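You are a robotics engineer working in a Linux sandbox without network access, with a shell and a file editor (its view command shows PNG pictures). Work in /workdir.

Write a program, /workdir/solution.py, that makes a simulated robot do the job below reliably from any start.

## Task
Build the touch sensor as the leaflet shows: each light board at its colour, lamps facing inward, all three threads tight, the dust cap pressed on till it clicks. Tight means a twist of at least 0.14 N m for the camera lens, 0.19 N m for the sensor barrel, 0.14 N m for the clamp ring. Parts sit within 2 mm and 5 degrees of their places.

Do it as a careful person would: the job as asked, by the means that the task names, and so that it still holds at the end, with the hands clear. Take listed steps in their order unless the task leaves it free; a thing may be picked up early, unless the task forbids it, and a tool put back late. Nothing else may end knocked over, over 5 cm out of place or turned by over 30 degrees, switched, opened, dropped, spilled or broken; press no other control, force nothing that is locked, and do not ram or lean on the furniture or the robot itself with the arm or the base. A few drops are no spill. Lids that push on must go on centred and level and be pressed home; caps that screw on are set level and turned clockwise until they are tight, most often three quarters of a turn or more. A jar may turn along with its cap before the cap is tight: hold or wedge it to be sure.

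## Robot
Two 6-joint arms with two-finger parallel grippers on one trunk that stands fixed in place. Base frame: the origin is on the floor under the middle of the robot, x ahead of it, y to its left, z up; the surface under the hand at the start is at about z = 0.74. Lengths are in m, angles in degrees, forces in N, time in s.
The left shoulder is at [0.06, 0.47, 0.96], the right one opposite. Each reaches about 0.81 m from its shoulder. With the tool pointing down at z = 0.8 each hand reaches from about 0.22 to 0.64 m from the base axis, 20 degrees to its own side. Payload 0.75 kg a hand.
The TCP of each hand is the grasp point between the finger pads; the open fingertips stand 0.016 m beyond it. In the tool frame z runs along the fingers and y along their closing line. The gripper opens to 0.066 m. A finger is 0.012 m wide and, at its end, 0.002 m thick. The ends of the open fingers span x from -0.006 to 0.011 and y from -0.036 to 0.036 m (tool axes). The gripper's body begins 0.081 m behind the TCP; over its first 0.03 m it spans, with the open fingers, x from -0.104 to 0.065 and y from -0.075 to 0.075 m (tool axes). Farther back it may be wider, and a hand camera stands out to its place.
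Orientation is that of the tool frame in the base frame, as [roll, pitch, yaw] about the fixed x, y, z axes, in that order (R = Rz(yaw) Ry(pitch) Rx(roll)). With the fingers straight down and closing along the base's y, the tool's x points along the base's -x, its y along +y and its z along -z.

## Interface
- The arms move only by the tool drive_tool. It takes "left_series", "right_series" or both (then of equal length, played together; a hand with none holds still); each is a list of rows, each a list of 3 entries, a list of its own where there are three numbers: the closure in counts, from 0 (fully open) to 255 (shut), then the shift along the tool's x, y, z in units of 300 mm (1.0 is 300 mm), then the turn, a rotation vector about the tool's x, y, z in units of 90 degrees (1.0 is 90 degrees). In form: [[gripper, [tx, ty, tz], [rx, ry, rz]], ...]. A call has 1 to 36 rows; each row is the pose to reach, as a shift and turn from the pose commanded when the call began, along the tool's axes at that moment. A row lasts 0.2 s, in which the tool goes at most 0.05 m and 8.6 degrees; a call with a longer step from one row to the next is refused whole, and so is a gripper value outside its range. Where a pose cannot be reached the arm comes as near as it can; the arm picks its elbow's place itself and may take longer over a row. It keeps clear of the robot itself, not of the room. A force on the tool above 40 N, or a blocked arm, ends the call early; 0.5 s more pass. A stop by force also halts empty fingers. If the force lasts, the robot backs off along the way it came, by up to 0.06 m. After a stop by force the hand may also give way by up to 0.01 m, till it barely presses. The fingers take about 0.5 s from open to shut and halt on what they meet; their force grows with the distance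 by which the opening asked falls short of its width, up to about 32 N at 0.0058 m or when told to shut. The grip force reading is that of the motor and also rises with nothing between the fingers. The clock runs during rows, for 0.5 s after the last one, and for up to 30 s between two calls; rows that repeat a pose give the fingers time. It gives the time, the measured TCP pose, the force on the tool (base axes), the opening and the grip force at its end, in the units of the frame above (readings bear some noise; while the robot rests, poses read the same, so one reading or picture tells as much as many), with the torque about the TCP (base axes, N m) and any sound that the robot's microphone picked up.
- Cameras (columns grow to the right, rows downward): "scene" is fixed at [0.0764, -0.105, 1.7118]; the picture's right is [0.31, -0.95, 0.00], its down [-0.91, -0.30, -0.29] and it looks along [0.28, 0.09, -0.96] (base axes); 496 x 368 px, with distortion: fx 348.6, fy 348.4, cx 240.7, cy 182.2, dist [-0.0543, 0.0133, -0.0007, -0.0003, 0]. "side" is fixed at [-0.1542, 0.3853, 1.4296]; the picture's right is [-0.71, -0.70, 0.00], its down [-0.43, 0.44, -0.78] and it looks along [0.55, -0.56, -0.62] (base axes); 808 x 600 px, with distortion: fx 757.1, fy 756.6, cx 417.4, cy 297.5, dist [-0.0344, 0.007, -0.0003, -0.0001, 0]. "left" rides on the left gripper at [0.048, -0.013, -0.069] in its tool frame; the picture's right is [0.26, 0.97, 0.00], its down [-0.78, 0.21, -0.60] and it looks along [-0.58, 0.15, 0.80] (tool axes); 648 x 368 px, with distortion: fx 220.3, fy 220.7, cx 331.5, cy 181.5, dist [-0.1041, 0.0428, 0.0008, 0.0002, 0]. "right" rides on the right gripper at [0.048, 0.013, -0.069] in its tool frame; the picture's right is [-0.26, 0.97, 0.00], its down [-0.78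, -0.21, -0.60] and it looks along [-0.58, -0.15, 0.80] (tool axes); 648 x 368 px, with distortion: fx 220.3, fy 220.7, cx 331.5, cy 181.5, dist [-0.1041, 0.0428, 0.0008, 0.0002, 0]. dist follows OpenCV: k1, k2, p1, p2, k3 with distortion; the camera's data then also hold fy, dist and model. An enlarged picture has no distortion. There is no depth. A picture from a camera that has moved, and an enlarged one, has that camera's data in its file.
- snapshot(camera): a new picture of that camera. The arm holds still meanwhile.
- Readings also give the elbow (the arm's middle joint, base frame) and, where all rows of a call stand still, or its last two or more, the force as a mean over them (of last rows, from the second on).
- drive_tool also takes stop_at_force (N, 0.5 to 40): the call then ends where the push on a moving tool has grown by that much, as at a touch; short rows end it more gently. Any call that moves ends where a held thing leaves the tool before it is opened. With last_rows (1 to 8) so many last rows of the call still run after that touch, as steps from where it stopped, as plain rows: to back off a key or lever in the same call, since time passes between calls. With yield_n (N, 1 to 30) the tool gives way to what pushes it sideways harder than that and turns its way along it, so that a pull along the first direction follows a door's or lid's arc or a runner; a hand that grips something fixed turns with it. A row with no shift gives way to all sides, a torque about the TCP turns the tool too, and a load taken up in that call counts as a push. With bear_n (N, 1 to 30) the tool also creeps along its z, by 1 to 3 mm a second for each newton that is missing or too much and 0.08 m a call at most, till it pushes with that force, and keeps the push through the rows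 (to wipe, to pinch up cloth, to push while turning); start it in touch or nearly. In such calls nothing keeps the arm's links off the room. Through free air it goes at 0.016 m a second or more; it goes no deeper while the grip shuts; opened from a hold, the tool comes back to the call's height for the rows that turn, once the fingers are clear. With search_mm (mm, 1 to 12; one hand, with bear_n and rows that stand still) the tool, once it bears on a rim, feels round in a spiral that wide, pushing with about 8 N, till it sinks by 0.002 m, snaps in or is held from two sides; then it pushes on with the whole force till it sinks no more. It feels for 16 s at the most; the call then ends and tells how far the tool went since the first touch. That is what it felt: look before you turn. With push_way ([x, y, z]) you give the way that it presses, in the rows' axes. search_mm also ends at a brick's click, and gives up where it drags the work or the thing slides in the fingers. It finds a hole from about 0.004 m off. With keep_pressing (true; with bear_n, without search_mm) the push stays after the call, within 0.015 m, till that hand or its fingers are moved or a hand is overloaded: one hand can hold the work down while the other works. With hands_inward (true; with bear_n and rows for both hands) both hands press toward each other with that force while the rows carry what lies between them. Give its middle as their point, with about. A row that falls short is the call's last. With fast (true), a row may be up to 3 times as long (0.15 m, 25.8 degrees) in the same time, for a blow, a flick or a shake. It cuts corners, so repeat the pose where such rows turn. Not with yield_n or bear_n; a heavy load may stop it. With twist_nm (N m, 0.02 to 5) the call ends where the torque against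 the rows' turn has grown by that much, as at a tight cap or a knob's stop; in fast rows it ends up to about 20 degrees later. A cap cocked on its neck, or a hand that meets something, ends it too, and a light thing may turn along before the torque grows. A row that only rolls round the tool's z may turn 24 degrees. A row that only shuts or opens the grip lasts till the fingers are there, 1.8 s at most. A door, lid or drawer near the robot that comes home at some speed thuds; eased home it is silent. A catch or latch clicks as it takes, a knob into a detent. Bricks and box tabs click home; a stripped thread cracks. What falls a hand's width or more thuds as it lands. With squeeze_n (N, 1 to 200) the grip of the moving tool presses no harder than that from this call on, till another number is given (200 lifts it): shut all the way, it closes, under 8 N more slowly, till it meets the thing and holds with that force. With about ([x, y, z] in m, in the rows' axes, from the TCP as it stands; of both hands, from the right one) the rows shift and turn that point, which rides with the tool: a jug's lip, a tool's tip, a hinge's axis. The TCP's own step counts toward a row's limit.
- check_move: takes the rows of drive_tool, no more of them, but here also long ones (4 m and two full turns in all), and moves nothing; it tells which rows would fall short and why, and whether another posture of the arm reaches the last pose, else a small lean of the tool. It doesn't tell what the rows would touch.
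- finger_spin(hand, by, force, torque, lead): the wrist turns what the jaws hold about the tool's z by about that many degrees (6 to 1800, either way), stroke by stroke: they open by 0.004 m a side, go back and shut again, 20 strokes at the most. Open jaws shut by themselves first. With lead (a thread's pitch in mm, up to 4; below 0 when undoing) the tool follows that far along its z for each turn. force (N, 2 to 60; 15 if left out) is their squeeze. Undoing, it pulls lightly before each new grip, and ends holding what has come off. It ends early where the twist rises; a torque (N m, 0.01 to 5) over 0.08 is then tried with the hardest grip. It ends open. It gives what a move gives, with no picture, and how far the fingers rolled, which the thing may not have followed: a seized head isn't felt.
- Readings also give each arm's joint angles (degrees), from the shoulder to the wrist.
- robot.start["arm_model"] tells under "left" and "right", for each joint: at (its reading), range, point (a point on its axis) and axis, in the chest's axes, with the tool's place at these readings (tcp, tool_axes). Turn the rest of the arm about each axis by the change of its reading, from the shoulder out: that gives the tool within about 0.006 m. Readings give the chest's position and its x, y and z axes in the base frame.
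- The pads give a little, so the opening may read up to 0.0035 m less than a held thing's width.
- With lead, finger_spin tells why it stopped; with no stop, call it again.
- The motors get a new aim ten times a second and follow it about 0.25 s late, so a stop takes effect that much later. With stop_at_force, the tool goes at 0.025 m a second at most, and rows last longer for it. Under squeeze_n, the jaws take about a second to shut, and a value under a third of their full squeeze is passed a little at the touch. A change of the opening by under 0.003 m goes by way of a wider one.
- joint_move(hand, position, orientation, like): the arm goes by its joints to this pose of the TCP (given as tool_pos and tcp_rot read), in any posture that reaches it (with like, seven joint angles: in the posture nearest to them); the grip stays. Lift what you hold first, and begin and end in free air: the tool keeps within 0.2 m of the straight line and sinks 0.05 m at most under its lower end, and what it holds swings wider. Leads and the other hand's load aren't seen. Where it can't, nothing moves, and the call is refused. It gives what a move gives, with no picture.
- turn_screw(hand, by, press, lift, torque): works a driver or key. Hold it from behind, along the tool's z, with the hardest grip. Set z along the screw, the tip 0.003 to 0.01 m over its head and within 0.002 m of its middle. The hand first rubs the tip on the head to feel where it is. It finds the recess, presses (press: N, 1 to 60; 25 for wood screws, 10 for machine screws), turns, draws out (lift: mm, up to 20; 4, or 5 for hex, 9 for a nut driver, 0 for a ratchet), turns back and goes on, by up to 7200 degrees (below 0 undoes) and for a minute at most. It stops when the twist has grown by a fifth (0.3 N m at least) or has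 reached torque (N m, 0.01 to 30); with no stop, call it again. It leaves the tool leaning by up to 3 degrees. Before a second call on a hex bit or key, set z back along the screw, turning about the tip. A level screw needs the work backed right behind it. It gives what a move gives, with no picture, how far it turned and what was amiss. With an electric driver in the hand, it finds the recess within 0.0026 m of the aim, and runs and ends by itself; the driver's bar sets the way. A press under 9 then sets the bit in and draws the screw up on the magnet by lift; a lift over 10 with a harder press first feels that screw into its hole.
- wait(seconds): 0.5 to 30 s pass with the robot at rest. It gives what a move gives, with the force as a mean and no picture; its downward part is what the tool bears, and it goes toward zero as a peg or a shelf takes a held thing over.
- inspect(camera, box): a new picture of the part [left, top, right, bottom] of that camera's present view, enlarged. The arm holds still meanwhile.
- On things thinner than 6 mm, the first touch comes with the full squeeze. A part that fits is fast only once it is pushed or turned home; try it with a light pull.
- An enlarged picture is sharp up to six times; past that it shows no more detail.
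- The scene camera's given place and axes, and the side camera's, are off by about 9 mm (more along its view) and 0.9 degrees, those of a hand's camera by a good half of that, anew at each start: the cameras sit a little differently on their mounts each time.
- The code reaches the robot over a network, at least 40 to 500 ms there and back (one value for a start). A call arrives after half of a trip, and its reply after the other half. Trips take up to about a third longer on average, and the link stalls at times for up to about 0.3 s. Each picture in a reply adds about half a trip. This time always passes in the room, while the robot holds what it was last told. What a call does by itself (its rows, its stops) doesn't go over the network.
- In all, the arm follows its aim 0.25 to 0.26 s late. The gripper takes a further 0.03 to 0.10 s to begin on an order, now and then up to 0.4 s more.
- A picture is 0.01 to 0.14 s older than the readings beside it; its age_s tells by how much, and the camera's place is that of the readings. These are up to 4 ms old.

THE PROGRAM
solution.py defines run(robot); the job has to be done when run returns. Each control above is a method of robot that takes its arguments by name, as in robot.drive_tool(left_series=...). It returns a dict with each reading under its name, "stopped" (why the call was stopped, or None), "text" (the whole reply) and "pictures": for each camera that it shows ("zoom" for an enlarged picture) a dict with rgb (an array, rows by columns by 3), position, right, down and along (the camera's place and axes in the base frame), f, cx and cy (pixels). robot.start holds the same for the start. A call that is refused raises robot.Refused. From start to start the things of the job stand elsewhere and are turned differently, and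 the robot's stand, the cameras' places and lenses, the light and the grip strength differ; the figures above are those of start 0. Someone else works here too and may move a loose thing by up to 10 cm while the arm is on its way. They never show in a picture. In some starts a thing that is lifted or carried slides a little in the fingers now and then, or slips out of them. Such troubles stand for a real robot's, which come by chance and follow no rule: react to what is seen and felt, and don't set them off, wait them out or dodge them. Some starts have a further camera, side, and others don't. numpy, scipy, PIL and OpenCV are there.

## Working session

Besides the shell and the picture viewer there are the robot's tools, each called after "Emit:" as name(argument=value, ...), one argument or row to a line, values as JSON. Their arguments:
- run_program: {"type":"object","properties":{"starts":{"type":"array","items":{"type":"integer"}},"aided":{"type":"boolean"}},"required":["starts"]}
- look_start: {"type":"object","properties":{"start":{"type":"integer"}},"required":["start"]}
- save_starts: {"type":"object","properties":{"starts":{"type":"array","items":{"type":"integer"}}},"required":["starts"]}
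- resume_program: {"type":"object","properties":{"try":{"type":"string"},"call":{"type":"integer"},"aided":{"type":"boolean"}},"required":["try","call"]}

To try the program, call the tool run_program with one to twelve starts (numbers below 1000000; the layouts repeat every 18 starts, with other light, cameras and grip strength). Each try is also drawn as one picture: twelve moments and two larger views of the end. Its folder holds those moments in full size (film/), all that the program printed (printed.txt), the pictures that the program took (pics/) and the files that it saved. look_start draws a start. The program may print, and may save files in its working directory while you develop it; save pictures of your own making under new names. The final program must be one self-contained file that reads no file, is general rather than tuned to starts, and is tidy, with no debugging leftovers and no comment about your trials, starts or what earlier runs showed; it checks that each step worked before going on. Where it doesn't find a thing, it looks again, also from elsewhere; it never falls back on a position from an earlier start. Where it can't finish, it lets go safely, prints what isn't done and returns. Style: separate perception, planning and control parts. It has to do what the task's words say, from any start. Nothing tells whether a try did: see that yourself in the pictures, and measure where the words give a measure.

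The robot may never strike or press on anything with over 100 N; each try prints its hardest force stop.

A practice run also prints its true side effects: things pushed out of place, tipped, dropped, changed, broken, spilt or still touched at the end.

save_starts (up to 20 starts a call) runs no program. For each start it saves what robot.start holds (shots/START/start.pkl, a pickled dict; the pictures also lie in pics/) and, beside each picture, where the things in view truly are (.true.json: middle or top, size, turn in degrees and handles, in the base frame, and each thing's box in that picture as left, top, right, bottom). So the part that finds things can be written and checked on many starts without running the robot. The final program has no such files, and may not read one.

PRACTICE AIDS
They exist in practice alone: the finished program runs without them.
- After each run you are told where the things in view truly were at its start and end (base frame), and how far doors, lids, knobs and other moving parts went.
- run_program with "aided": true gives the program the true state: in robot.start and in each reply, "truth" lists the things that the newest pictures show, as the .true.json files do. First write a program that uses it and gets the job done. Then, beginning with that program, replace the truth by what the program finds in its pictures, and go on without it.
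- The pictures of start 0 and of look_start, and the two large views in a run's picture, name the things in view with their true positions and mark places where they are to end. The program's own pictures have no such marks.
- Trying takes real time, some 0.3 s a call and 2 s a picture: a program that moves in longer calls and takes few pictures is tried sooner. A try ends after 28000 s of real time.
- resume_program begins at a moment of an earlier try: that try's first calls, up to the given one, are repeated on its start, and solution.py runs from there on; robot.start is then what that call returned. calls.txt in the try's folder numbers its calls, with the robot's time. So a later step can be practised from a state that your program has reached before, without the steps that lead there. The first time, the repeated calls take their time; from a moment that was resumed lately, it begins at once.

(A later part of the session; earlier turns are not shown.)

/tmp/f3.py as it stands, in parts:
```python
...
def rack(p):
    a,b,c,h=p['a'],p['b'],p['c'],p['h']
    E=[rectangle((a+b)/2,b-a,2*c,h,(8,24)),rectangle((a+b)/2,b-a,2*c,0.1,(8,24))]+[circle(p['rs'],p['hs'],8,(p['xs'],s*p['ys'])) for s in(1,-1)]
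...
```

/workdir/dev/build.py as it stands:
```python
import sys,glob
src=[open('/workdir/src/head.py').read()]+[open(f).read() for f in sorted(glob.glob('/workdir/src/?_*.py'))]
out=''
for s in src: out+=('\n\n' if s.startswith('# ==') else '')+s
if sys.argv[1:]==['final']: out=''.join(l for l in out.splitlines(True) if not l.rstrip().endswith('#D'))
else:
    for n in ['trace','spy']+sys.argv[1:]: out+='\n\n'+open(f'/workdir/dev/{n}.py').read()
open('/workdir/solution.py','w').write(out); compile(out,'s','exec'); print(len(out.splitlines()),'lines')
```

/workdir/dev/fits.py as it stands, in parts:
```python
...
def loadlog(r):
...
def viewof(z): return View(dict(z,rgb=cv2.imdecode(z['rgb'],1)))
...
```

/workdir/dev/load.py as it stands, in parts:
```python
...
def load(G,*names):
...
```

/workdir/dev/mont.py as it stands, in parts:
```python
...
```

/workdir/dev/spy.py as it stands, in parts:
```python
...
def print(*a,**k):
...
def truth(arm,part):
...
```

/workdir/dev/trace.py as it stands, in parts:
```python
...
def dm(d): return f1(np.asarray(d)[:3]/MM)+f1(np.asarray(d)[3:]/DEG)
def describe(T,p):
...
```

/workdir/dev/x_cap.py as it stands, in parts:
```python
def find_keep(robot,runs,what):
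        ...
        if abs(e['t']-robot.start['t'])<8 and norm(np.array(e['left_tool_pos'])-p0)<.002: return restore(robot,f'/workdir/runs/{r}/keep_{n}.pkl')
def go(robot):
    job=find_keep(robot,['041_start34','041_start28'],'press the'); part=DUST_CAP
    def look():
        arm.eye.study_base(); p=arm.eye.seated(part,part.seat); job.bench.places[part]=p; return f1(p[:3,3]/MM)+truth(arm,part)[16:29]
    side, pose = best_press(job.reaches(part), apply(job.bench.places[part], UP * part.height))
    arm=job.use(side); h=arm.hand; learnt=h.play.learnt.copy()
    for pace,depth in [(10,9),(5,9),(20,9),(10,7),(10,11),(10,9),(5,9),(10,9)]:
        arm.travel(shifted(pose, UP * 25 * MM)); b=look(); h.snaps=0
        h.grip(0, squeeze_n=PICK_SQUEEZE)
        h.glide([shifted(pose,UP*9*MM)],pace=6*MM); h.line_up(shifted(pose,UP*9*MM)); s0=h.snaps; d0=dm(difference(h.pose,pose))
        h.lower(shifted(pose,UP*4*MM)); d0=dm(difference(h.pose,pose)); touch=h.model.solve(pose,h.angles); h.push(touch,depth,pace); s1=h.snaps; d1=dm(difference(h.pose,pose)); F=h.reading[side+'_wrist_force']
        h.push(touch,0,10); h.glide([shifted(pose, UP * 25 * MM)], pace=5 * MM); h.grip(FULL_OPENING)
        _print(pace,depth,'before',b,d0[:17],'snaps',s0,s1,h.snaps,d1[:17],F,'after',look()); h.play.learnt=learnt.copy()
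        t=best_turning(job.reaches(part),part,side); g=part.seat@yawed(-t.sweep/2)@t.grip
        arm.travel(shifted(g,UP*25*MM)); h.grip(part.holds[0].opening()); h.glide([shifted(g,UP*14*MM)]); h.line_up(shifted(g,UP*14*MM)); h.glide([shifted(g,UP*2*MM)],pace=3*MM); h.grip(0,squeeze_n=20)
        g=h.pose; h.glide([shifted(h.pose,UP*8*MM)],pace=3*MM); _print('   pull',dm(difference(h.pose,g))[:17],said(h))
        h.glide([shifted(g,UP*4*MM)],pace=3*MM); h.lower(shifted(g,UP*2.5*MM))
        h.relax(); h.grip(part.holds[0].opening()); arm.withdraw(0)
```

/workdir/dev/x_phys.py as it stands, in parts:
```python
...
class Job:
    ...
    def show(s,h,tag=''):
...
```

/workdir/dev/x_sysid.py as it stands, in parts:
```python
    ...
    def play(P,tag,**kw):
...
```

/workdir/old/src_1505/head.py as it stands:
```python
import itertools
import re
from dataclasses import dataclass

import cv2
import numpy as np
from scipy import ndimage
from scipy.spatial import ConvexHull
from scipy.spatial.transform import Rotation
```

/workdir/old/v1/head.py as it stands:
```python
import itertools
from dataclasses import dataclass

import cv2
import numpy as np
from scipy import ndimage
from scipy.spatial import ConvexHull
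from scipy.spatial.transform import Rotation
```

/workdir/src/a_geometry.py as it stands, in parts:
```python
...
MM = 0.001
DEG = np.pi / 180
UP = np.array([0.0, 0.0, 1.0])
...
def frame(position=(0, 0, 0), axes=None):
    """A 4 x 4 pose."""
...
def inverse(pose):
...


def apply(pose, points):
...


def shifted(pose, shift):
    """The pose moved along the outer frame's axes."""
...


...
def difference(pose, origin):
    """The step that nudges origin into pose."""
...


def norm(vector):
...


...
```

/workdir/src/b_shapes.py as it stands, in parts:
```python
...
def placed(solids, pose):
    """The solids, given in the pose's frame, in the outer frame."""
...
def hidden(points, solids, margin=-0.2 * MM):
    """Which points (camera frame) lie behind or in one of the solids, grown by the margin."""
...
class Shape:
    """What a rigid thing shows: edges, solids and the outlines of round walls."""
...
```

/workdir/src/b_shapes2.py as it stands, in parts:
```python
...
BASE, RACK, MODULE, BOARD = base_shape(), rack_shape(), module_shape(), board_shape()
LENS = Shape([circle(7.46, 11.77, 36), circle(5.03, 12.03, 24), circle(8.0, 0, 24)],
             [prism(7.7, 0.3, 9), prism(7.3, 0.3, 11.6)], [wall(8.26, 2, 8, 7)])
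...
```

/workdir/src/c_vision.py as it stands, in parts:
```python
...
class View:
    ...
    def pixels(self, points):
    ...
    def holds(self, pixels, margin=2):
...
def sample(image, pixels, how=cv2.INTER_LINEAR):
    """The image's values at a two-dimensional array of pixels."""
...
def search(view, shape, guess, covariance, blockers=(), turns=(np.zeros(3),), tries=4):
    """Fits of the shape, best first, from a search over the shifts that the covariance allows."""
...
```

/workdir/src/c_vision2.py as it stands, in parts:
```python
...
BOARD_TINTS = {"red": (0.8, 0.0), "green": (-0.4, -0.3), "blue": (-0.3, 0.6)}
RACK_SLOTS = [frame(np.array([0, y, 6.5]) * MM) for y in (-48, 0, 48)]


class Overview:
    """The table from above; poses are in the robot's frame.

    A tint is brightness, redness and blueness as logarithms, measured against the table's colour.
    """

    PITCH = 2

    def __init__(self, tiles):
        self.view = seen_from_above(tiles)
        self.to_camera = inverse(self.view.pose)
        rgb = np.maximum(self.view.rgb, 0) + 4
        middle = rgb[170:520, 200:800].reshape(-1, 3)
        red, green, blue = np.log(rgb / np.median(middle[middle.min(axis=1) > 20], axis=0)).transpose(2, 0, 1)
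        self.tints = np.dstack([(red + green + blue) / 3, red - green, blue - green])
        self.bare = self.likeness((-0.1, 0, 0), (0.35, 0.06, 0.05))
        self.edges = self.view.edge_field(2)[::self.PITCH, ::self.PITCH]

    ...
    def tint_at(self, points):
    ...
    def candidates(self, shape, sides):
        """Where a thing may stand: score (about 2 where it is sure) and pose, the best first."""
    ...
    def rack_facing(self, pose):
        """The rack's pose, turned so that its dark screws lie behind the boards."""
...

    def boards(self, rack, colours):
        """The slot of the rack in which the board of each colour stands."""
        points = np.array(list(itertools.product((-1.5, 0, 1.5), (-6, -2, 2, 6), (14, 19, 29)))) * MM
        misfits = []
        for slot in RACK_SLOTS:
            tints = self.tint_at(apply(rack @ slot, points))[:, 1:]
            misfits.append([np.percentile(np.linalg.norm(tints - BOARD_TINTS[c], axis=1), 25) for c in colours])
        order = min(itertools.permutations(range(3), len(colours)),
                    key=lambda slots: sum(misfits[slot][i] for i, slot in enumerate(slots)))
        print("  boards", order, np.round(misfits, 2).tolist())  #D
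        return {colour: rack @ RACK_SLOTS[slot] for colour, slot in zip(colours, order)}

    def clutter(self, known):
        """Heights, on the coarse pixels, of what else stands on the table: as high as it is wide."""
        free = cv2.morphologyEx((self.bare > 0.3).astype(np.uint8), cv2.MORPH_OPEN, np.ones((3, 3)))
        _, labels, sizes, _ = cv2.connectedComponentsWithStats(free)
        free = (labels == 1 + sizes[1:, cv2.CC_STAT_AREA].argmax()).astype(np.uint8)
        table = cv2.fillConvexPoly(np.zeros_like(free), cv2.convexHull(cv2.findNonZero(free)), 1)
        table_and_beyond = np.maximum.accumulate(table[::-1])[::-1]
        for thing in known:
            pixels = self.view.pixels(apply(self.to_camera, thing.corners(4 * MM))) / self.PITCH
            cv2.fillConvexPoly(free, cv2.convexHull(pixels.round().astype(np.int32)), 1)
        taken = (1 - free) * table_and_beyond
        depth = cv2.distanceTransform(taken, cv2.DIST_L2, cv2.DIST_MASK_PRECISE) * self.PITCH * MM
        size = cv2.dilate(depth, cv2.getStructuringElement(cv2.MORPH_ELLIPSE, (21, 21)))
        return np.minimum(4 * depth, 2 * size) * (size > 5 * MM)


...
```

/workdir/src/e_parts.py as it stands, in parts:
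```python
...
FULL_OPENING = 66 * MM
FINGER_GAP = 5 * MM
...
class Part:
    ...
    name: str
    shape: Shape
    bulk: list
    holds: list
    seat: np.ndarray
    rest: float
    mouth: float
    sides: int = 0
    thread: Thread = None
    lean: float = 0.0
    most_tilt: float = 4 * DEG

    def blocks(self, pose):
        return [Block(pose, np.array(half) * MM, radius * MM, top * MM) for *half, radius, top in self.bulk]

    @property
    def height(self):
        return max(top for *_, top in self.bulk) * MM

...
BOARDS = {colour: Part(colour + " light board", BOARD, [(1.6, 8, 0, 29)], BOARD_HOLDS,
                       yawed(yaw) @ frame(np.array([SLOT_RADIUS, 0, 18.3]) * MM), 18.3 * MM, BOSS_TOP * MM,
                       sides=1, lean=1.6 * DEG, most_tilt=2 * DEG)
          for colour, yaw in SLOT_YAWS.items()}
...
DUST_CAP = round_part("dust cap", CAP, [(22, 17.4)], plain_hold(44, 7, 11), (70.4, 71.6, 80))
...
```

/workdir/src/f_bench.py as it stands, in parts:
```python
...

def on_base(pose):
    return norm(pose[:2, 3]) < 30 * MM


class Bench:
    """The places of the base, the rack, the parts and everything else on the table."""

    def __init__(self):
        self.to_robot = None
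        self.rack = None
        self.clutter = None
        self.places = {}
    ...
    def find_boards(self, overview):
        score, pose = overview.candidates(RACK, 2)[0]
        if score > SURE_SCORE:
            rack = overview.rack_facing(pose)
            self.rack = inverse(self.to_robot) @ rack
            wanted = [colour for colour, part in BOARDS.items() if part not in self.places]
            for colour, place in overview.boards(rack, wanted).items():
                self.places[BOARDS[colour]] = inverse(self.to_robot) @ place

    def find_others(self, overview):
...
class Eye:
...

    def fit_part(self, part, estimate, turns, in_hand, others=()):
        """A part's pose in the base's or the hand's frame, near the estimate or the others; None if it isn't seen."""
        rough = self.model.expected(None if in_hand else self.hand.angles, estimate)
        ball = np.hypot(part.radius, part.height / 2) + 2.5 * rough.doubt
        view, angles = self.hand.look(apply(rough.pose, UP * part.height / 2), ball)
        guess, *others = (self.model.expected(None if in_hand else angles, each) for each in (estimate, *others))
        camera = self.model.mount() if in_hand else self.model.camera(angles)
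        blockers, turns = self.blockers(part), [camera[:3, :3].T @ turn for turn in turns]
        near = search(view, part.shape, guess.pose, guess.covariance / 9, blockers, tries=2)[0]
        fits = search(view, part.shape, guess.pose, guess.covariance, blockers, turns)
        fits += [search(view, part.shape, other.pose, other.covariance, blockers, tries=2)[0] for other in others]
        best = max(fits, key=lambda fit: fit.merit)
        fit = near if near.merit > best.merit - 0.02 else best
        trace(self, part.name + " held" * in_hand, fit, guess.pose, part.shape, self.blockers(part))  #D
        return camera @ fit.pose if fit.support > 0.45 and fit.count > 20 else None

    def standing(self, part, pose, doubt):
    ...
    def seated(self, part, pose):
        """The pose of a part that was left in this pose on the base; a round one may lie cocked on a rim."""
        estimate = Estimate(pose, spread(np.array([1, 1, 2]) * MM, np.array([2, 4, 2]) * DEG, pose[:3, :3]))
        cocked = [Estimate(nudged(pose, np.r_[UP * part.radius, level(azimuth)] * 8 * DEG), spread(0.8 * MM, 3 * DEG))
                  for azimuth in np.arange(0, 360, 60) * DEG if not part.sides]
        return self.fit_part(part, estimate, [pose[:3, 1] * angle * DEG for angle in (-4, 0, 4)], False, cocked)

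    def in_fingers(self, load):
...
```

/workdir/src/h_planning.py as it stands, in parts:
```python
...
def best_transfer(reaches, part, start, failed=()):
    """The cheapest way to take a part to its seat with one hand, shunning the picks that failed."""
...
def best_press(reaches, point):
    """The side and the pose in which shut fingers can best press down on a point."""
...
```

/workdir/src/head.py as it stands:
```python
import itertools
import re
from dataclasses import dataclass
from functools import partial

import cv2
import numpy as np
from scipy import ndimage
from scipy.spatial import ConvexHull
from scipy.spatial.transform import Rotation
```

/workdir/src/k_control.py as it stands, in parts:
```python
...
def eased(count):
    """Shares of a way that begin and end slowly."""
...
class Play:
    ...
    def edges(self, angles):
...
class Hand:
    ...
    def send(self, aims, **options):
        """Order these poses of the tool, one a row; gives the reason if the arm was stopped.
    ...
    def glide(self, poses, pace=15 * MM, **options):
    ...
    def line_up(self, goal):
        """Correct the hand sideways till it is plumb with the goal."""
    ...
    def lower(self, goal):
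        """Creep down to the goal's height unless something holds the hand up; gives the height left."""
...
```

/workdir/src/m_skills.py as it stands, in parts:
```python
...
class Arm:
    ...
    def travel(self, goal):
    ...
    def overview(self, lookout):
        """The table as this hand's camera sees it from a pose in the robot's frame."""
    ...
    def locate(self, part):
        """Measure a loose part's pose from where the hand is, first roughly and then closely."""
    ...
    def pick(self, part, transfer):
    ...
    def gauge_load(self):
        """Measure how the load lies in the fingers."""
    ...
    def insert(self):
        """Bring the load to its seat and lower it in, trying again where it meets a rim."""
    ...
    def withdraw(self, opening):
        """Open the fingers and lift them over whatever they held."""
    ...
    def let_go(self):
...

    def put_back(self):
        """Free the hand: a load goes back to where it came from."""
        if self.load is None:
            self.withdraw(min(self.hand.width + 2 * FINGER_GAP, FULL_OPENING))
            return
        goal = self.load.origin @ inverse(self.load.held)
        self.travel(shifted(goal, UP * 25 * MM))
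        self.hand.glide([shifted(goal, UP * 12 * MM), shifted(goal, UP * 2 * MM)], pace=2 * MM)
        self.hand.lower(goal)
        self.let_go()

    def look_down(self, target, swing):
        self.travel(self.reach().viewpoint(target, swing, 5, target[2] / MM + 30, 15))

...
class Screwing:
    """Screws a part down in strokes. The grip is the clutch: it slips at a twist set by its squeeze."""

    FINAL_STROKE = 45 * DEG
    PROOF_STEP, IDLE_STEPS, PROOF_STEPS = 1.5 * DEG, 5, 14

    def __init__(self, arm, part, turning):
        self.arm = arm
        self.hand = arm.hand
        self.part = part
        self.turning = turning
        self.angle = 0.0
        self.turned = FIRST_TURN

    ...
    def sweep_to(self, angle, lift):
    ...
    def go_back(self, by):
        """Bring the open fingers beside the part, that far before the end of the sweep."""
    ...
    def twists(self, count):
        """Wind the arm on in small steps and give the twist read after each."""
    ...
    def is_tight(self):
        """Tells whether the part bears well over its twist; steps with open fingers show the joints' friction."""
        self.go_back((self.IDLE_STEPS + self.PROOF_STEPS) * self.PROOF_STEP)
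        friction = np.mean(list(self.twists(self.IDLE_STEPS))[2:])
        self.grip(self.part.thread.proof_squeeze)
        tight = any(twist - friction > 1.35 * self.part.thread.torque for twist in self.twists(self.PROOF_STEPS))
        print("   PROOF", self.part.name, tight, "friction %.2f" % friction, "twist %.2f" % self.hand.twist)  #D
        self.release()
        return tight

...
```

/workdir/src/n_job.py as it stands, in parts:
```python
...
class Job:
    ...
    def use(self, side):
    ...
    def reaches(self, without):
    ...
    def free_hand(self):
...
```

```bash
cd /workdir; python3 - <<'E'
s=open('dev/x_cap.py').read()
s=s[:s.index('def go(robot)')]
open('dev/x_keep.py','w').write(s)
open('dev/x_sl.py','w').write('''def go(robot):
    job=find_keep(robot,['041_start34'],'press the'); part=DUST_CAP
    side, pose = best_press(job.reaches(part), apply(job.bench.places[part], UP * part.height))
    arm=job.use(side); h=arm.hand; pose=shifted(pose,UP*40*MM); arm.travel(pose); rng=np.random.default_rng(0)
    out={}
    for rep in range(8):
      for n in (0,1,3,6,12):
        p=shifted(pose,np.r_[rng.normal(size=2)*2,0]*MM)
        h.glide([shifted(pose,-UP*4*MM)],pace=3*MM); h.glide([p],pace=1.2*MM)
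        slack=(h.lag-h.play.edges(h.angles)[0])[1]-.2*DEG; q,P,o=h.angles,h.pose,h.orders
        h.send([h.chain.pose(o+np.eye(6)[1]*slack*s) for s in (eased(n) if n else [0])]*(2 if n<2 else 1))
        out.setdefault(n,[]).append(np.r_[slack/DEG,(h.angles-q)/DEG,difference(h.pose,P)[:3]/MM])
    for n,R in out.items():
        R=np.array(R); _print(n,'slack %.1f'%R[:,0].mean(),'dq',R[:,1:7].mean(0).round(2),'abs',np.abs(R[:,1:7]).mean(0).round(2),'side',np.linalg.norm(R[:,7:9],axis=1).round(1),'dz %.1f'%R[:,9].mean())
''')
E
python3 dev/build.py x_keep x_sl
```

```text
2242 lines
```

Emit:
resume_program(
  try="041_start34",
  call=761,
)

```text
start 34: the program ran to its end; ended at 1940 s after 121 calls; force stops 0; side effects: none; picture: runs/045_start34/film.png
truly, at the start (base frame, m): camera module middle [0.541, -0.106, 0.751], turned -142.0 degrees; diffuser ring middle [0.358, 0.043, 0.746], turned -58.0 degrees; red light board middle [0.342, 0.102, 0.76], turned -90.0 degrees; green light board middle [0.342, 0.198, 0.76], turned -90.0 degrees; blue light board middle [0.342, 0.15, 0.76], turned -90.0 degrees; clear window middle [0.53, -0.208, 0.746], turned -29.0 degrees; gel dome middle [0.392, 0.176, 0.749], turned 144.0 degrees; camera lens middle [0.413, -0.063, 0.746], turned 147.0 degrees; sensor barrel middle [0.461, 0.081, 0.761], turned 11.0 degrees; clamp ring middle [0.327, -0.128, 0.749], turned 46.0 degrees; dust cap middle [0.434, -0.115, 0.749], turned -176.0 degrees; tennis ball middle [0.523, 0.255, 0.777], turned -90.0 degrees; orange plug middle [0.444, 0.358, 0.746], turned -90.0 degrees; orange lead middle [0.346, 0.4, 0.743]; orange plug middle [0.444, 0.442, 0.746], turned -90.0 degrees; sensor leaflet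 middle [0.699, 0.025, 0.873], turned -94.0 degrees
truly, at the end (base frame, m): sensor barrel middle [0.448, 0.0, 0.777], turned 44.0 degrees; clamp ring middle [0.448, 0.0, 0.801], turned -106.0 degrees; dust cap middle [0.448, 0.0, 0.821], turned 103.0 degrees; sensor leaflet middle [0.699, 0.025, 0.873], turned -94.0 degrees; tennis ball middle [0.523, 0.255, 0.777], turned -90.0 degrees; green lead middle [0.346, 0.543, 0.743]; green plug middle [0.445, 0.585, 0.747], turned -90.0 degrees; white plug middle [0.444, 0.645, 0.746], turned -90.0 degrees; green plug middle [0.445, 0.501, 0.747], turned -90.0 degrees; orange lead middle [0.346, 0.4, 0.743]; orange plug middle [0.444, 0.442, 0.746], turned -90.0 degrees; orange plug middle [0.444, 0.358, 0.746], turned -90.0 degrees
0 slack 1.7 dq [ 0.01 -0.04 -0.02  0.01  0.02 -0.01] abs [0.02 0.05 0.05 0.01 0.03 0.02] side [0.4 0.3 0.2 0.5 0.2 0.2 0.2 0.3] dz 0.5
1 slack 1.2 dq [-0.01  0.01 -0.15 -0.02  0.15 -0.02] abs [0.04 0.04 0.16 0.07 0.16 0.09] side [0.3 0.7 0.6 0.3 0.5 0.4 0.9 1.6] dz 0.6
3 slack 1.8 dq [-0.01 -0.03  0.04 -0.07 -0.1   0.02] abs [0.02 0.04 0.12 0.09 0.18 0.05] side [0.7 0.8 0.4 0.9 0.7 0.7 1.2 0.6] dz 0.3
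6 slack 1.0 dq [ 0.01  0.02 -0.16 -0.02  0.13  0.05] abs [0.03 0.06 0.24 0.06 0.31 0.07] side [0.7 2.5 0.7 0.9 1.5 0.4 0.4 1.9] dz 0.6
12 slack 1.1 dq [-0.01  0.01  0.05  0.09  0.04 -0.07] abs [0.08 0.09 0.5  0.24 0.38 0.15] side [2.1 0.9 1.8 1.1 0.5 1.3 2.  0.6] dz -0.5
real 298 s, cpu 2 s, sim 1939 s, 882 calls
```

```bash
cd /workdir; python3 - <<'E'
import glob,re,collections
S=collections.defaultdict(list)
for f in glob.glob('runs/041_start*/out.txt'):
    L=open(f).read().split('\n'); s=f.split('start')[1][:2]
    for a,b in zip(L,L[1:]):
        m=re.match(r'   see#\d+ (.*?) (\d\.\d\d) (\d+)',a)
        if not m or 'held' in m[1] or m[1] in('base','fingers'): continue
        kind='seated' if 'INSPECT' in b else 'other'
        name=m[1].split()[-1] if 'board' in m[1] else m[1]
        S[name,kind].append((float(m[2]),s))
for k in sorted(S): print(k,len(S[k]),' '.join('%.2f/%s'%x for x in sorted(S[k])[:(22 if k[0]=='board' else 7)]))
E
```

```text
('board', 'other') 121 0.16/26 0.18/26 0.19/26 0.19/26 0.19/26 0.20/26 0.20/26 0.20/26 0.21/26 0.21/26 0.22/26 0.22/26 0.22/26 0.22/26 0.24/26 0.24/26 0.25/26 0.25/26 0.26/26 0.27/26 0.27/26 0.28/26
('board', 'seated') 93 0.57/26 0.61/26 0.63/26 0.65/26 0.67/26 0.67/30 0.72/29 0.74/31 0.76/23 0.77/21 0.79/23 0.79/28 0.82/23 0.82/25 0.82/29 0.82/29 0.82/30 0.83/21 0.83/25 0.84/28 0.84/31 0.84/33
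('camera lens', 'other') 25 0.04/35 0.69/34 0.70/28 0.70/31 0.70/35 0.71/20 0.71/25
('camera lens', 'seated') 25 0.60/23 0.61/21 0.61/29 0.64/35 0.65/35 0.67/34 0.68/28
('camera module', 'other') 24 0.61/35 0.65/29 0.68/31 0.69/29 0.69/33 0.71/34 0.72/31
('camera module', 'seated') 12 0.63/35 0.66/29 0.68/20 0.68/25 0.68/34 0.69/21 0.69/31
('clamp ring', 'other') 22 0.77/35 0.78/21 0.78/35 0.80/25 0.80/25 0.81/21 0.85/29
('clamp ring', 'seated') 26 0.76/35 0.79/28 0.79/35 0.80/28 0.81/25 0.81/28 0.81/28
('clear window', 'other') 23 0.06/20 0.64/21 0.65/34 0.69/34 0.70/21 0.71/29 0.71/33
('clear window', 'seated') 11 0.67/29 0.72/31 0.75/21 0.76/28 0.78/34 0.79/25 0.80/20
('diffuser ring', 'other') 27 0.01/30 0.80/23 0.83/26 0.84/20 0.84/26 0.85/23 0.86/20
('diffuser ring', 'seated') 12 0.78/23 0.83/31 0.84/26 0.86/33 0.87/29 0.88/35 0.89/20
('dust cap', 'other') 22 0.74/31 0.76/21 0.77/35 0.78/23 0.80/20 0.80/25 0.80/25
('dust cap', 'seated') 91 0.64/35 0.64/35 0.65/35 0.66/35 0.66/35 0.67/35 0.67/35
('gel dome', 'other') 22 0.69/35 0.70/35 0.75/21 0.75/28 0.75/29 0.77/21 0.78/33
('gel dome', 'seated') 11 0.64/35 0.72/33 0.74/28 0.75/21 0.75/34 0.77/20 0.77/31
('sensor barrel', 'other') 22 0.71/30 0.71/30 0.76/21 0.76/25 0.78/21 0.78/29 0.79/25
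('sensor barrel', 'seated') 22 0.68/30 0.73/30 0.76/23 0.79/31 0.79/35 0.80/21 0.80/23
```

```bash
cd /workdir; cat src/b_shapes.py dev/fits.py dev/load.py
```

```text
# ======================================================================
# Perception: shapes (all sizes in mm; a shape's origin is the middle of its foot)
# ======================================================================
def line(a, b, count):
    """Edge samples (point, direction) along a segment."""
    a, b = np.array(a, float), np.array(b, float)
    along = (np.arange(count)[:, None] + 1) / (count + 1)
    return np.c_[(a + (b - a) * along) * MM, np.tile(unit(b - a), (count, 1))]


def circle(radius, z, count, centre=(0, 0)):
    a = np.arange(count) * 2 * np.pi / count
    points = np.c_[centre[0] + radius * np.cos(a), centre[1] + radius * np.sin(a), z + 0 * a]
    return np.c_[points * MM, -np.sin(a), np.cos(a), 0 * a]


def outline(corners, counts):
    ends = zip(corners, corners[1:] + corners[:1])
    return np.vstack([line(a, b, counts[i % len(counts)]) for i, (a, b) in enumerate(ends)])


def rectangle(x, deep, wide, z, counts, yaw=0.0):
    """A level rectangle with its middle x out from the axis, toward the yaw."""
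    corners = [(x + i * deep / 2, j * wide / 2, z) for i, j in ((-1, -1), (1, -1), (1, 1), (-1, 1))]
    edges, turn = outline(corners, counts), rotation(UP * yaw).T
    return np.c_[edges[:, :3] @ turn, edges[:, 3:] @ turn]


def wall(radius, low, high, count):
    """Profile samples (radius, z, outward normal) of a cylinder, for its outline."""
    return np.array([(radius * MM, z * MM, 1, 0) for z in np.linspace(low, high, count)])


def rounding(radius, low, inward, rise, count):
    """Profile samples of a quarter ellipse that leads in from a wall's top."""
    a = np.linspace(5, 85, count) * DEG
    normals = np.c_[np.cos(a) / inward, np.sin(a) / rise]
    normals /= np.linalg.norm(normals, axis=1, keepdims=True)
    return np.c_[(radius - inward * (1 - np.cos(a))) * MM, (low + rise * np.sin(a)) * MM, normals]


def uprights(deep, wide, low, high, count):
    corners = itertools.product((-deep / 2, deep / 2), (-wide / 2, wide / 2))
    return np.vstack([line((x, y, low), (x, y, high), count) for x, y in corners])


def prism(radius, low, high, centre=(0, 0), sides=24):
    """A convex solid as rows (normal, distance) of its faces."""
    a = np.arange(sides) * 2 * np.pi / sides
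    normals = np.r_[np.c_[np.cos(a), np.sin(a), 0 * a], [UP, -UP]]
    reach = radius * np.cos(np.pi / sides) + normals[:sides, :2] @ np.array(centre)
    return np.c_[normals, np.r_[reach, high, -low] * MM]


def block(low, high):
    return np.c_[np.r_[np.eye(3), -np.eye(3)], np.r_[high, -np.array(low)] * MM]


def hull(points):
    faces = ConvexHull(points).equations * [1, 1, 1, -1]
    return np.unique(faces.round(7), axis=0)


def tube(inner, outer, low, high, sides=12):
    """Convex solids that together fill a ring."""
    a = np.arange(sides + 1) * 2 * np.pi / sides
    radii = inner / np.cos(np.pi / sides), outer
    return [hull([(level(b) * r + UP * z) * MM for r in radii for b in a[i:i + 2] for z in (low, high)])
            for i in range(sides)]


def placed(solids, pose):
    """The solids, given in the pose's frame, in the outer frame."""
    moved = []
    for faces in solids:
        normals = faces[:, :3] @ pose[:3, :3].T
        moved.append(np.c_[normals, faces[:, 3] + normals @ pose[:3, 3]])
    return moved


def hidden(points, solids, margin=-0.2 * MM):
    """Which points (camera frame) lie behind or in one of the solids, grown by the margin."""
    covered = np.zeros(len(points), bool)
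    for faces in solids:
        rate = points @ faces[:, :3].T
        room = faces[:, 3] + margin
        with np.errstate(divide="ignore", invalid="ignore"):
            crossing = room / rate
        enters = np.where(rate < 0, crossing, 0).max(axis=1)
        leaves = np.where(rate > 0, crossing, 1).min(axis=1)
        covered |= np.maximum(enters, 0) < np.minimum(leaves, 1)
    return covered


class Shape:
    """What a rigid thing shows: edges, solids and the outlines of round walls."""

    def __init__(self, edges, solids, profile=()):
        self.edges = np.vstack(edges)
        self.solids = solids
        self.profile = np.vstack(profile) if len(profile) else np.zeros((0, 4))

    def seen_edges(self, pose, blockers=()):
        """Edge samples that the camera can see, in the shape's frame; pose is in the camera's."""
        eye = inverse(pose)[:3, 3]
        r, z, out, up = self.profile.T
        cosine = (out * r + up * (z - eye[2])) / np.maximum(out * norm(eye[:2]), 1e-9)
        samples = [self.edges]
        for side in (-1, 1):
            a = heading(eye) + side * np.arccos(np.clip(cosine, -1, 1))
            points = np.c_[r * np.cos(a), r * np.sin(a), z]
            normals = np.c_[out * np.cos(a), out * np.sin(a), up]
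            along = np.cross(normals, points - eye)
            along /= np.linalg.norm(along, axis=1, keepdims=True) + 1e-12
            samples.append(np.c_[points, along][np.abs(cosine) < 1])
        samples = np.vstack(samples)
        points = apply(pose, samples[:, :3])
        covered = hidden(points, placed(self.solids, pose)) | hidden(points, blockers, 0.4 * MM)
        return samples[~covered & (points[:, 2] > 0.015)]
# fits.py RUN cols width calls... : draw the fits made on these pictures
import sys; sys.path.insert(0,'/workdir/dev')
from load import *
load(globals(),'over')
def loadlog(r):
    L=pickle.load(open(f'/workdir/runs/{r}/log.pkl','rb')); Z={e['n']:e['zoom'] for e in L if e['tag']=='call' and e.get('zoom')}
    return L,Z
def viewof(z): return View(dict(z,rgb=cv2.imdecode(z['rgb'],1)))
if __name__=='__main__':
    cols,w=int(sys.argv[1]),int(sys.argv[2]); ims=[]
    for a in sys.argv[3:]:
        if '_' in a: L,Z=loadlog(a); continue
        raw=a.endswith('r'); n=int(a.rstrip('r')); v=viewof(Z[n])
        items=[] if raw else [(globals()[e['shape'][0]] if e['shape'] else finger_shape(e['width']),e['pose'],e['bl'],(0,0,255)) for e in L if e['tag']=='fit' and e['n']==n]
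        im=draw(v,items,1); m=(im.shape[1]-int(im.shape[0]*1.2))//2; im=im[:,m:im.shape[1]-m]; im=cv2.resize(im,(w,int(w/1.2)),interpolation=cv2.INTER_AREA); cv2.putText(im,a,(4,14),0,.5,(0,255,255),1); ims.append(im)
    while len(ims)%cols: ims.append(ims[0]*0)
    cv2.imwrite('/workdir/v/a.png',np.vstack([np.hstack(ims[i:i+cols]) for i in range(0,len(ims),cols)]))
import glob,pickle,sys,time
from mont import mont
def load(G,*names):
    fs=['/workdir/src/head.py']+sorted(glob.glob('/workdir/src/?_*.py'))+[f'/workdir/dev/{n}.py' for n in names if len(n)>2]
    for f in fs: exec(compile(open(f).read(),f,'exec'),G)
    G['np'].set_printoptions(precision=2,suppress=True,linewidth=200)
```

```bash
cd /workdir; cat > /tmp/col.py <<'E'
import sys; sys.path.insert(0,'/workdir/dev')
from fits import *
pts=np.array(list(itertools.product((-1.53,1.53),(-6,-3,0,3,6),(9,12,15,18,27))) + [(0,y,29) for y in (-6,-3,0,3,6)])*MM
out=[]
for r in sys.argv[1:]:
    L,Z=loadlog(r.split('/')[-1])
    for e in L:
        if e['tag']=='fit' and 'board' in e['what'] and e['support']>.45:
            v=viewof(Z[e['n']]); P=apply(e['pose'],pts); ok=~hidden(P,placed(BOARD.solids,e['pose']))&~hidden(P,e['bl'],.4*MM)&v.holds(v.pixels(P))
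            if ok.sum()<1: out.append((e['what'],r[-2:],e['n'],e['support'],0,np.zeros((1,2)))); continue
            c=np.log(sample(v.rgb,v.pixels(P[ok])[None])[0]+4); ch=np.c_[c[:,0]-c[:,1],c[:,2]-c[:,1]]
            out.append((e['what'],r[-2:],e['n'],e['support'],ok.sum(),ch))
pickle.dump(out,open('/tmp/col.pkl','wb'))
for col in('red','green','blue'):
    M=np.array([np.median(o[5],0) for o in out if o[0].startswith(col) and o[1]!='26']); m=np.median(M,0); print(col,m,np.percentile(M,[2,98],axis=0).T.ravel())
    R=sorted((np.mean(o[5]@m/(m@m)>.5),o[1],o[2],o[3],o[4]) for o in out if o[0].startswith(col))
    print(' '.join('%.2f/%s#%d(%.2f,%d)'%x for x in R[:26 if col=='blue' else 8]))
E
python3 /tmp/col.py runs/041_start*
```

```text
red [ 1.05 -0.16] [ 0.54  1.5  -0.48 -0.09]
0.22/29#278(0.88,27) 0.30/28#423(1.00,10) 0.50/26#477(0.99,6) 0.50/30#351(0.95,10) 0.60/30#353(0.98,10) 0.60/34#370(0.99,10) 0.61/21#411(0.77,18) 0.61/25#365(0.82,18)
green [-0.93 -0.77] [-1.13 -0.66 -1.   -0.61]
0.70/30#363(0.90,30) 0.80/20#320(0.86,25) 0.80/20#321(0.95,25) 0.80/23#331(0.89,25) 0.80/23#332(0.85,25) 0.80/25#328(0.93,25) 0.80/25#329(0.94,25) 0.80/29#306(0.83,25)
blue [-0.17  0.35] [-0.58  0.1   0.08  0.65]
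0.00/26#456(0.57,23) 0.00/26#531(0.67,25) 0.00/26#582(0.63,16) 0.00/26#624(0.53,21) 0.00/26#625(0.48,26) 0.00/26#643(0.65,21) 0.00/26#692(0.77,21) 0.00/26#707(0.55,25) 0.00/26#719(0.61,33) 0.12/26#450(0.69,16) 0.19/26#448(0.58,16) 0.23/26#446(0.65,13) 0.24/33#265(0.92,25) 0.28/33#266(0.93,25) 0.31/34#275(0.60,13) 0.36/31#267(0.69,14) 0.36/25#268(0.87,25) 0.36/26#293(0.84,25) 0.38/31#277(0.59,13) 0.38/31#282(0.78,13) 0.40/21#266(0.65,5) 0.40/21#273(0.85,5) 0.40/26#292(0.86,25) 0.44/25#267(0.86,25) 0.45/23#281(0.73,11) 0.46/28#273(0.81,13)
```

```bash
cd /workdir; cat > /tmp/col2.py <<'E'
import pickle,re,numpy as np
out=pickle.load(open('/tmp/col.pkl','rb'))
T={"red": (0.8, 0.0), "green": (-0.4, -0.3), "blue": (-0.3, 0.6)}
seat=set()
for s in set(o[1] for o in out):
    L=open(f'/workdir/runs/041_start{s}/out.txt').read().split('\n')
    for a,b in zip(L,L[1:]):
        if 'INSPECT' in b: seat.add((s,int(re.search(r'#(\d+)',a)[1])))
for col,m in T.items():
    m=np.array(m)
    R=sorted((np.percentile(o[5]@m/(m@m),75),o[1],o[2],o[3],o[4]) for o in out if o[0].startswith(col) and (o[1],o[2]) in seat)
    print(col,' '.join('%.2f/%s#%d(%.2f,%d)'%x for x in R[:14 if col=='blue' else 5]))
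    R=sorted((np.percentile(o[5]@m/(m@m),75),o[1],o[2],o[3],o[4]) for o in out if o[0].startswith(col) and (o[1],o[2]) not in seat)
    print('  other',' '.join('%.2f/%s#%d(%.2f,%d)'%x for x in R[:16 if col=='blue' else 5]))
E
python3 /tmp/col2.py
```

```text
red 0.60/29#278(0.88,27) 1.06/35#311(0.89,29) 1.22/29#345(0.92,14) 1.25/20#360(0.87,15) 1.27/25#365(0.82,18)
  other 0.68/28#423(1.00,10) 0.73/26#477(0.99,6) 0.84/34#370(0.99,10) 0.89/30#353(0.98,10) 0.90/28#383(0.97,10)
green 2.27/29#353(0.72,35) 2.42/29#350(0.85,30) 2.56/29#347(0.82,30) 2.56/28#468(0.96,30) 2.57/26#522(0.88,30)
  other 2.02/25#344(0.80,30) 2.03/26#504(0.85,30) 2.10/29#321(0.63,30) 2.14/35#360(0.81,30) 2.15/31#344(0.73,30)
blue 0.06/26#456(0.57,23) 0.06/26#719(0.61,33) 0.07/26#531(0.67,25) 0.09/26#582(0.63,16) 0.10/26#643(0.65,21) 0.40/28#464(0.95,29) 0.44/21#288(0.87,27) 0.55/25#363(0.94,22) 0.55/33#353(0.97,25) 0.58/29#343(0.85,22) 0.64/23#366(0.87,22) 0.64/30#397(0.85,22) 0.69/28#279(0.79,28) 0.71/34#292(0.84,27)
  other -0.53/26#625(0.48,26) -0.53/26#624(0.53,21) -0.52/26#707(0.55,25) 0.07/26#692(0.77,21) 0.09/26#450(0.69,16) 0.11/26#448(0.58,16) 0.13/26#446(0.65,13) 0.29/33#265(0.92,25) 0.30/33#266(0.93,25) 0.30/34#275(0.60,13) 0.32/25#268(0.87,25) 0.35/26#293(0.84,25) 0.36/26#292(0.86,25) 0.44/25#267(0.86,25) 0.45/34#264(0.74,13) 0.45/26#305(0.82,18)
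```

```bash
cd /workdir; cat > /tmp/rk.py <<'E'
import sys; sys.path.insert(0,'/workdir/dev')
from fits import *
print=lambda *a,**k:None
import builtins; P=builtins.print
pts=np.array(list(itertools.product((-1.5, 0, 1.5), (-6, -2, 2, 6), (14, 19, 29)))) * MM
wood=np.array(list(itertools.product((-12,-6,0), (-27,-21,21,27), (15.6,)))) * MM
for r in sys.argv[1:]:
    L,Z=loadlog(r.split('/')[-1])
    T=[e['zoom'] for e in L if e['tag']=='call' and e['name']=='inspect' and e['args']['camera']=='scene']
    for tag,tiles in(('first',T[:8]),('last',T[-8:])):
        o=Overview([viewof(z) for z in tiles]); rack=o.rack_facing(o.candidates(RACK,2)[0][1]); w=np.median(o.tint_at(apply(rack,wood))[:,1:],0); M=[]
        for slot in RACK_SLOTS:
            t=o.tint_at(apply(rack@slot,pts))[:,1:]-w
            M.append([np.percentile(t@(np.array(c)-w)/norm(np.array(c)-w)**2,75) for c in BOARD_TINTS.values()])
        P(r[-2:],tag,w.round(2),np.array(M).T.round(2).tolist())
E
python3 /tmp/rk.py runs/041_start{20,21,23,25,29,30,31,33}
```

```text
20 first [ 0.38 -0.19] [[0.81, 0.03, -0.68], [-0.22, 0.31, 0.66], [0.01, 0.67, 0.29]]
20 last [ 0.38 -0.21] [[0.03, 0.06, 0.06], [0.02, 0.0, -0.01], [0.07, 0.03, 0.02]]
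21 first [ 0.37 -0.17] [[0.83, -0.09, -0.7], [-0.3, 0.28, 0.63], [-0.04, 0.66, 0.28]]
21 last [ 0.37 -0.18] [[0.22, 0.21, 0.25], [0.01, 0.0, 0.01], [0.04, 0.04, 0.05]]
23 first [ 0.36 -0.18] [[0.99, -0.05, -0.86], [-0.42, 0.3, 0.76], [-0.07, 0.7, 0.28]]
23 last [ 0.37 -0.2 ] [[0.04, 0.02, 0.02], [-0.02, 0.01, 0.01], [0.01, 0.02, 0.01]]
25 first [ 0.39 -0.23] [[0.79, 0.12, -0.68], [-0.24, 0.36, 0.73], [0.05, 0.67, 0.3]]
25 last [ 0.39 -0.24] [[0.01, 0.02, 0.01], [0.0, 0.01, 0.03], [0.01, 0.03, 0.06]]
29 first [ 0.36 -0.18] [[0.8, -0.07, -0.79], [-0.3, 0.32, 0.68], [-0.03, 0.69, 0.3]]
29 last [ 0.37 -0.18] [[0.17, 0.16, 0.18], [0.01, 0.02, -0.0], [0.05, 0.03, 0.02]]
30 first [ 0.36 -0.18] [[0.83, -0.03, -0.74], [-0.28, 0.28, 0.66], [0.01, 0.66, 0.27]]
30 last [ 0.37 -0.2 ] [[0.02, 0.02, 0.02], [0.0, -0.01, -0.0], [0.0, -0.01, -0.01]]
31 first [ 0.37 -0.22] [[1.12, 0.06, -1.03], [-0.5, 0.45, 0.86], [-0.11, 0.79, 0.3]]
31 last [ 0.39 -0.23] [[0.02, 0.01, -0.01], [0.03, 0.02, 0.02], [0.05, 0.03, 0.03]]
33 first [ 0.38 -0.18] [[1.06, -0.05, -0.84], [-0.33, 0.3, 0.7], [-0.07, 0.68, 0.26]]
33 last [ 0.39 -0.19] [[0.18, 0.22, 0.19], [0.02, 0.02, 0.01], [0.05, 0.05, 0.04]]
```

```bash
cd /workdir; cp -r src old/src_ctx_$(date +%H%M); python3 - <<'E'
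def sub(f,a,b):
    s=open(f).read(); assert s.count(a)==1,(f,a,s.count(a)); open(f,'w').write(s.replace(a,b))
def between(f,a,b,new):
    s=open(f).read(); i=s.index(a); j=s.index(b,i); open(f,'w').write(s[:i]+new+s[j:])
between('src/c_vision2.py','    def boards(self, rack, colours):','    def clutter','''    def boards(self, rack):
        """The poses of the boards that stand in the rack, by their colours."""
        wood = np.array(list(itertools.product((-12, -6, 0), (-27, -21, 21, 27), (15.6,)))) * MM
        board = np.array(list(itertools.product((-1.5, 0, 1.5), (-6, -2, 2, 6), (14, 19, 29)))) * MM
        plain, found = np.median(self.tint_at(apply(rack, wood)), axis=0), {}
        for slot in RACK_SLOTS:
            tints = self.tint_at(apply(rack @ slot, board))
            strength, colour = max((tinge(tints, colour, plain), colour) for colour in BOARD_TINTS)
            print("  slot", colour, "%.2f" % strength)  #D
            if strength > 0.42:
                found[colour] = rack @ slot
        return found

''')
sub('src/c_vision2.py','''RACK_SLOTS = [frame(np.array([0, y, 6.5]) * MM) for y in (-48, 0, 48)]
''','''RACK_SLOTS = [frame(np.array([0, y, 6.5]) * MM) for y in (-48, 0, 48)]


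def tints_of(rgb, reference=1.0):
    """Brightness, redness and blueness as logarithms, measured against a colour."""
    red, green, blue = np.moveaxis(np.log(rgb / reference), -1, 0)
    return np.stack([(red + green + blue) / 3, red - green, blue - green], axis=-1)


def tinge(tints, colour, plain=np.zeros(3)):
    """How far the clearer of some tints go from a plain one (0) toward that of a board (1)."""
    way = BOARD_TINTS[colour] - plain[1:]
    return np.percentile((tints - plain)[:, 1:] @ way / (way @ way), 75)
''')
sub('src/c_vision2.py','''    """The table from above; poses are in the robot's frame.

    A tint is brightness, redness and blueness as logarithms, measured against the table's colour.
    """
''','''    """The table from above; poses are in the robot's frame and tints are measured against the table's colour."""
''')
between('src/c_vision2.py','        red, green, blue = np.log(rgb / np.median','        self.bare =','''        self.tints = tints_of(rgb, np.median(middle[middle.min(axis=1) > 20], axis=0))
''')
sub('src/f_bench.py','''            wanted = [colour for colour, part in BOARDS.items() if part not in self.places]
            for colour, place in overview.boards(rack, wanted).items():
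                self.places[BOARDS[colour]] = inverse(self.to_robot) @ place
''','''            for colour, place in overview.boards(rack).items():
                self.places.setdefault(BOARDS[colour], inverse(self.to_robot) @ place)
''')
sub('src/f_bench.py','''def on_base(pose):
    return norm(pose[:2, 3]) < 30 * MM
''','''def on_base(pose):
    return norm(pose[:2, 3]) < 30 * MM


def shows_board(view, pose, blockers, colour):
    """Tells whether the picture has a board's colour where a board in that pose would show."""
    points = apply(pose, BOARD_SKIN)
    pixels = view.pixels(points)
    pixels = pixels[view.holds(pixels) & ~hidden(points, placed(BOARD.solids, pose) + blockers)]
    return len(pixels) > 4 and tinge(tints_of(np.maximum(sample(view.rgb, pixels[None])[0], 0) + 4), colour) > 0.2
''')
sub('src/f_bench.py','def fit_part(self, part, estimate, turns, in_hand, others=()):','def fit_part(self, part, estimate, turns, in_hand, others=(), colour=None):')
sub('src/f_bench.py','''        return camera @ fit.pose if fit.support > 0.45 and fit.count > 20 else None
''','''        seen = fit.support > 0.45 and fit.count > 20 and (not colour or shows_board(view, fit.pose, blockers, colour))
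        return camera @ fit.pose if seen else None
''')
sub('src/f_bench.py','''        return self.fit_part(part, estimate, [pose[:3, 1] * angle * DEG for angle in (-4, 0, 4)], False, cocked)
''','''        turns = [pose[:3, 1] * angle * DEG for angle in (-4, 0, 4)]
        return self.fit_part(part, estimate, turns, False, cocked, part.colour)
''')
sub('src/b_shapes2.py','''LENS = Shape(''','''BOARD_SKIN = np.array([(x, y, z) for y in (-6, -3, 0, 3, 6)
                       for x, z in [(0, 29), *itertools.product((-1.53, 1.53), (9, 12, 15, 18, 27))]]) * MM
LENS = Shape(''')
sub('src/e_parts.py','''    thread: Thread = None
''','''    thread: Thread = None
    colour: str = None
''')
sub('src/e_parts.py','sides=1, lean=1.6 * DEG','sides=1, colour=colour, lean=1.6 * DEG')
between('src/m_skills.py','    def put_back(self):','    def look_down','''    def over_origin(self, height):
        return shifted(self.load.origin, UP * height) @ inverse(self.load.held)

    def put_back(self):
        """Free the hand: a load goes back to where it came from, which may be a slot."""
        hand = self.hand
        if self.load is None:
            self.withdraw(min(hand.width + 2 * FINGER_GAP, FULL_OPENING))
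            return
        self.travel(self.over_origin(25 * MM))
        for _ in range(6):
            hand.glide([self.over_origin(18 * MM)], pace=3 * MM)
            self.gauge_load()
            hand.glide([self.over_origin(14 * MM)], pace=3 * MM)
            hand.line_up(self.over_origin(13 * MM))
            if hand.lower(self.over_origin(5 * MM)) < 2 * MM and hand.lower(self.over_origin(0)) < 3 * MM:
                break
        print("   put back", dm(difference(self.load_pose, self.load.origin)))  #D
        self.let_go()

''')
sub('src/m_skills.py','''        self.go_back((self.IDLE_STEPS + self.PROOF_STEPS) * self.PROOF_STEP)
        friction = np.mean(list(self.twists(self.IDLE_STEPS))[2:])
''','''        self.go_back(self.RUN_UP + (self.IDLE_STEPS + self.PROOF_STEPS) * self.PROOF_STEP)
        self.sweep_to(self.angle + self.RUN_UP, 0)
        friction = np.mean(list(self.twists(self.IDLE_STEPS)))
''')
sub('src/m_skills.py','''    FINAL_STROKE = 45 * DEG
    PROOF_STEP, IDLE_STEPS, PROOF_STEPS = 1.5 * DEG, 5, 14
''','''    FINAL_STROKE, RUN_UP = 45 * DEG, 6 * DEG
    PROOF_STEP, IDLE_STEPS, PROOF_STEPS = 1.5 * DEG, 3, 14
''')
E
grep -h -B22 "PROOF" runs/041_start28/out.txt | grep -E "wound|PROOF|regrip" | cut -c1-75 | tail -32; grep -h PROOF runs/041_start*/out.txt | awk '{print $2,$4,$6,$8}' | sort | tr '\n' ';'
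```

```text
   wound 0.43 [-1.4  2.7 -0.9][0.4 0.1 0.2]
   PROOF camera lens True friction 0.19 twist 0.43
   regrip [ 0.8 -0.2  0.5][-0.3  0.1 -0. ]
   regrip [-1.4 -0.6  0.7][-0.3  0.3  0.2]
   regrip [-1.3 -0.4 -0.8][-0.   0.3  0.3]
   regrip [-1.2  0.3 -2.4][0.2 0.6 0.4]
   regrip [-0.1 -1.5  0.6][-0.3  0.2  0.2]
   regrip [-1.3 -0.4  0.3][-0.3  0.3  0.2]
   regrip [-1.1 -0.7  0.4][ 0.2  0.  -0.2]
   regrip [-0.1  0.7  0.7][0.1 0.1 0. ]
   wound 0.27 [-2.4  0.7 -1.3][0.6 0.3 0.5]
   wound 0.18 [-4.2 -0.4 -1.9][0.5 0.5 0.3]
   wound 0.23 [-3.9 -0.3 -2. ][0.4 0.3 0.2]
   wound 0.25 [-4.  -0.5 -1.9][0.7 0.2 0.1]
   wound 0.00 [-4.1 -0.4 -1.5][0.4 0.1 0.1]
   wound 0.52 [-1.   2.6 -1.5][0.4 0.1 0.6]
   PROOF sensor barrel True friction 0.16 twist 0.52
   regrip [-0.2  0.2  0.5][ 0.2  0.2 -0.3]
   wound 0.16 [-2.2 -1.6  2.2][ 0.2 -0.3 -0.3]
   wound 0.17 [-2.7 -1.4  3.8][ 0.1 -0.4 -0. ]
   wound 0.17 [-2.5 -2.1  7.7][-0.1 -0.6 -0.2]
   wound 0.21 [-2.  -2.4 11.6][-0.3 -0.8 -0.3]
   wound 0.22 [-0.8 -2.5 15.5][-0.1 -1.1  0.1]
   regrip [ 0.   0.3 -0.1][ 0.3  0.1 -0.2]
   regrip [ 0.2  0.8 -1. ][ 0.3  0.1 -0. ]
   wound 0.16 [-2.8 -0.3 -3.1][ 0.6 -0.  -0.1]
   wound 0.26 [-4.3  0.  -4.5][0.6 0.2 0.1]
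   wound 0.22 [-4.4  0.1 -4.2][ 0.5  0.4 -0.1]
   wound 0.25 [-4.3  0.1 -4.7][ 0.8  0.3 -0. ]
   wound 0.13 [-4.  -0.7 -3.2][ 0.4  0.  -0.2]
   wound 0.54 [-1.2  3.1 -3.1][0.5 0.1 0.7]
   PROOF clamp ring True friction 0.20 twist 0.54
camera True 0.02 0.24;camera True 0.04 0.25;camera True 0.06 0.25;camera True 0.06 0.27;camera True 0.09 0.29;camera True 0.10 0.36;camera True 0.11 0.32;camera True 0.12 0.31;camera True 0.14 0.41;camera True 0.15 0.38;camera True 0.17 0.43;camera True 0.19 0.43;clamp True 0.02 0.37;clamp True 0.07 0.42;clamp True 0.07 0.61;clamp True 0.08 0.33;clamp True 0.08 0.77;clamp True 0.10 0.49;clamp True 0.13 0.42;clamp True 0.14 0.55;clamp True 0.14 0.64;clamp True 0.20 0.54;clamp True 0.20 0.82;sensor True -0.00 0.37;sensor True -0.02 0.27;sensor True 0.07 0.48;sensor True 0.07 0.54;sensor True 0.07 0.69;sensor True 0.08 0.34;sensor True 0.10 0.49;sensor True 0.13 0.56;sensor True 0.14 0.76;sensor True 0.16 0.52;sensor True 0.17 0.71;
```

```bash
cd /workdir; grep KEEP runs/041_start26/out.txt | head -7; cat > dev/x_pb.py <<'E'
def go(robot):
    job=find_keep(robot,['041_start26'],'place the blue'); 
    for k,(part,swing) in enumerate([(BOARDS['blue'],3),(BOARDS['blue'],-3),(BOARDS['blue'],4),(BOARDS['red'],3),(BOARDS['red'],-3)]):
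      try:
        transfer = best_transfer(job.reaches(part), part, job.bench.places[part], [])
        print('PLACE',part.name,describe(transfer,part)); arm=job.use(transfer.side); h=arm.hand
        arm.pick(part,transfer); arm.insert(); h0=arm.load.held
        h.glide([shifted(h.pose,h.pose[:3,0]*[1,1,0]*swing*MM)],pace=1.2*MM); arm.gauge_load()
        h.glide([shifted(h.pose,UP*16*MM)],pace=3*MM); arm.gauge_load()
        _print(part.name,describe(transfer,part),'swung',dm(difference(arm.load.held,h0)))
        n=robot.n; arm.put_back(); arm.locate(part); _print('  calls',robot.n-n,truth(arm,part))
      except Trouble as t: _print(t); job.free_hand()
E
python3 dev/build.py x_keep x_pb
```

```text
KEEP place the camera module call 53
KEEP place the camera lens call 114
KEEP tighten the camera lens call 142
KEEP place the diffuser ring call 251
KEEP place the blue light board call 288
KEEP place the red light board call 456
KEEP place the green light board call 483
2271 lines
```

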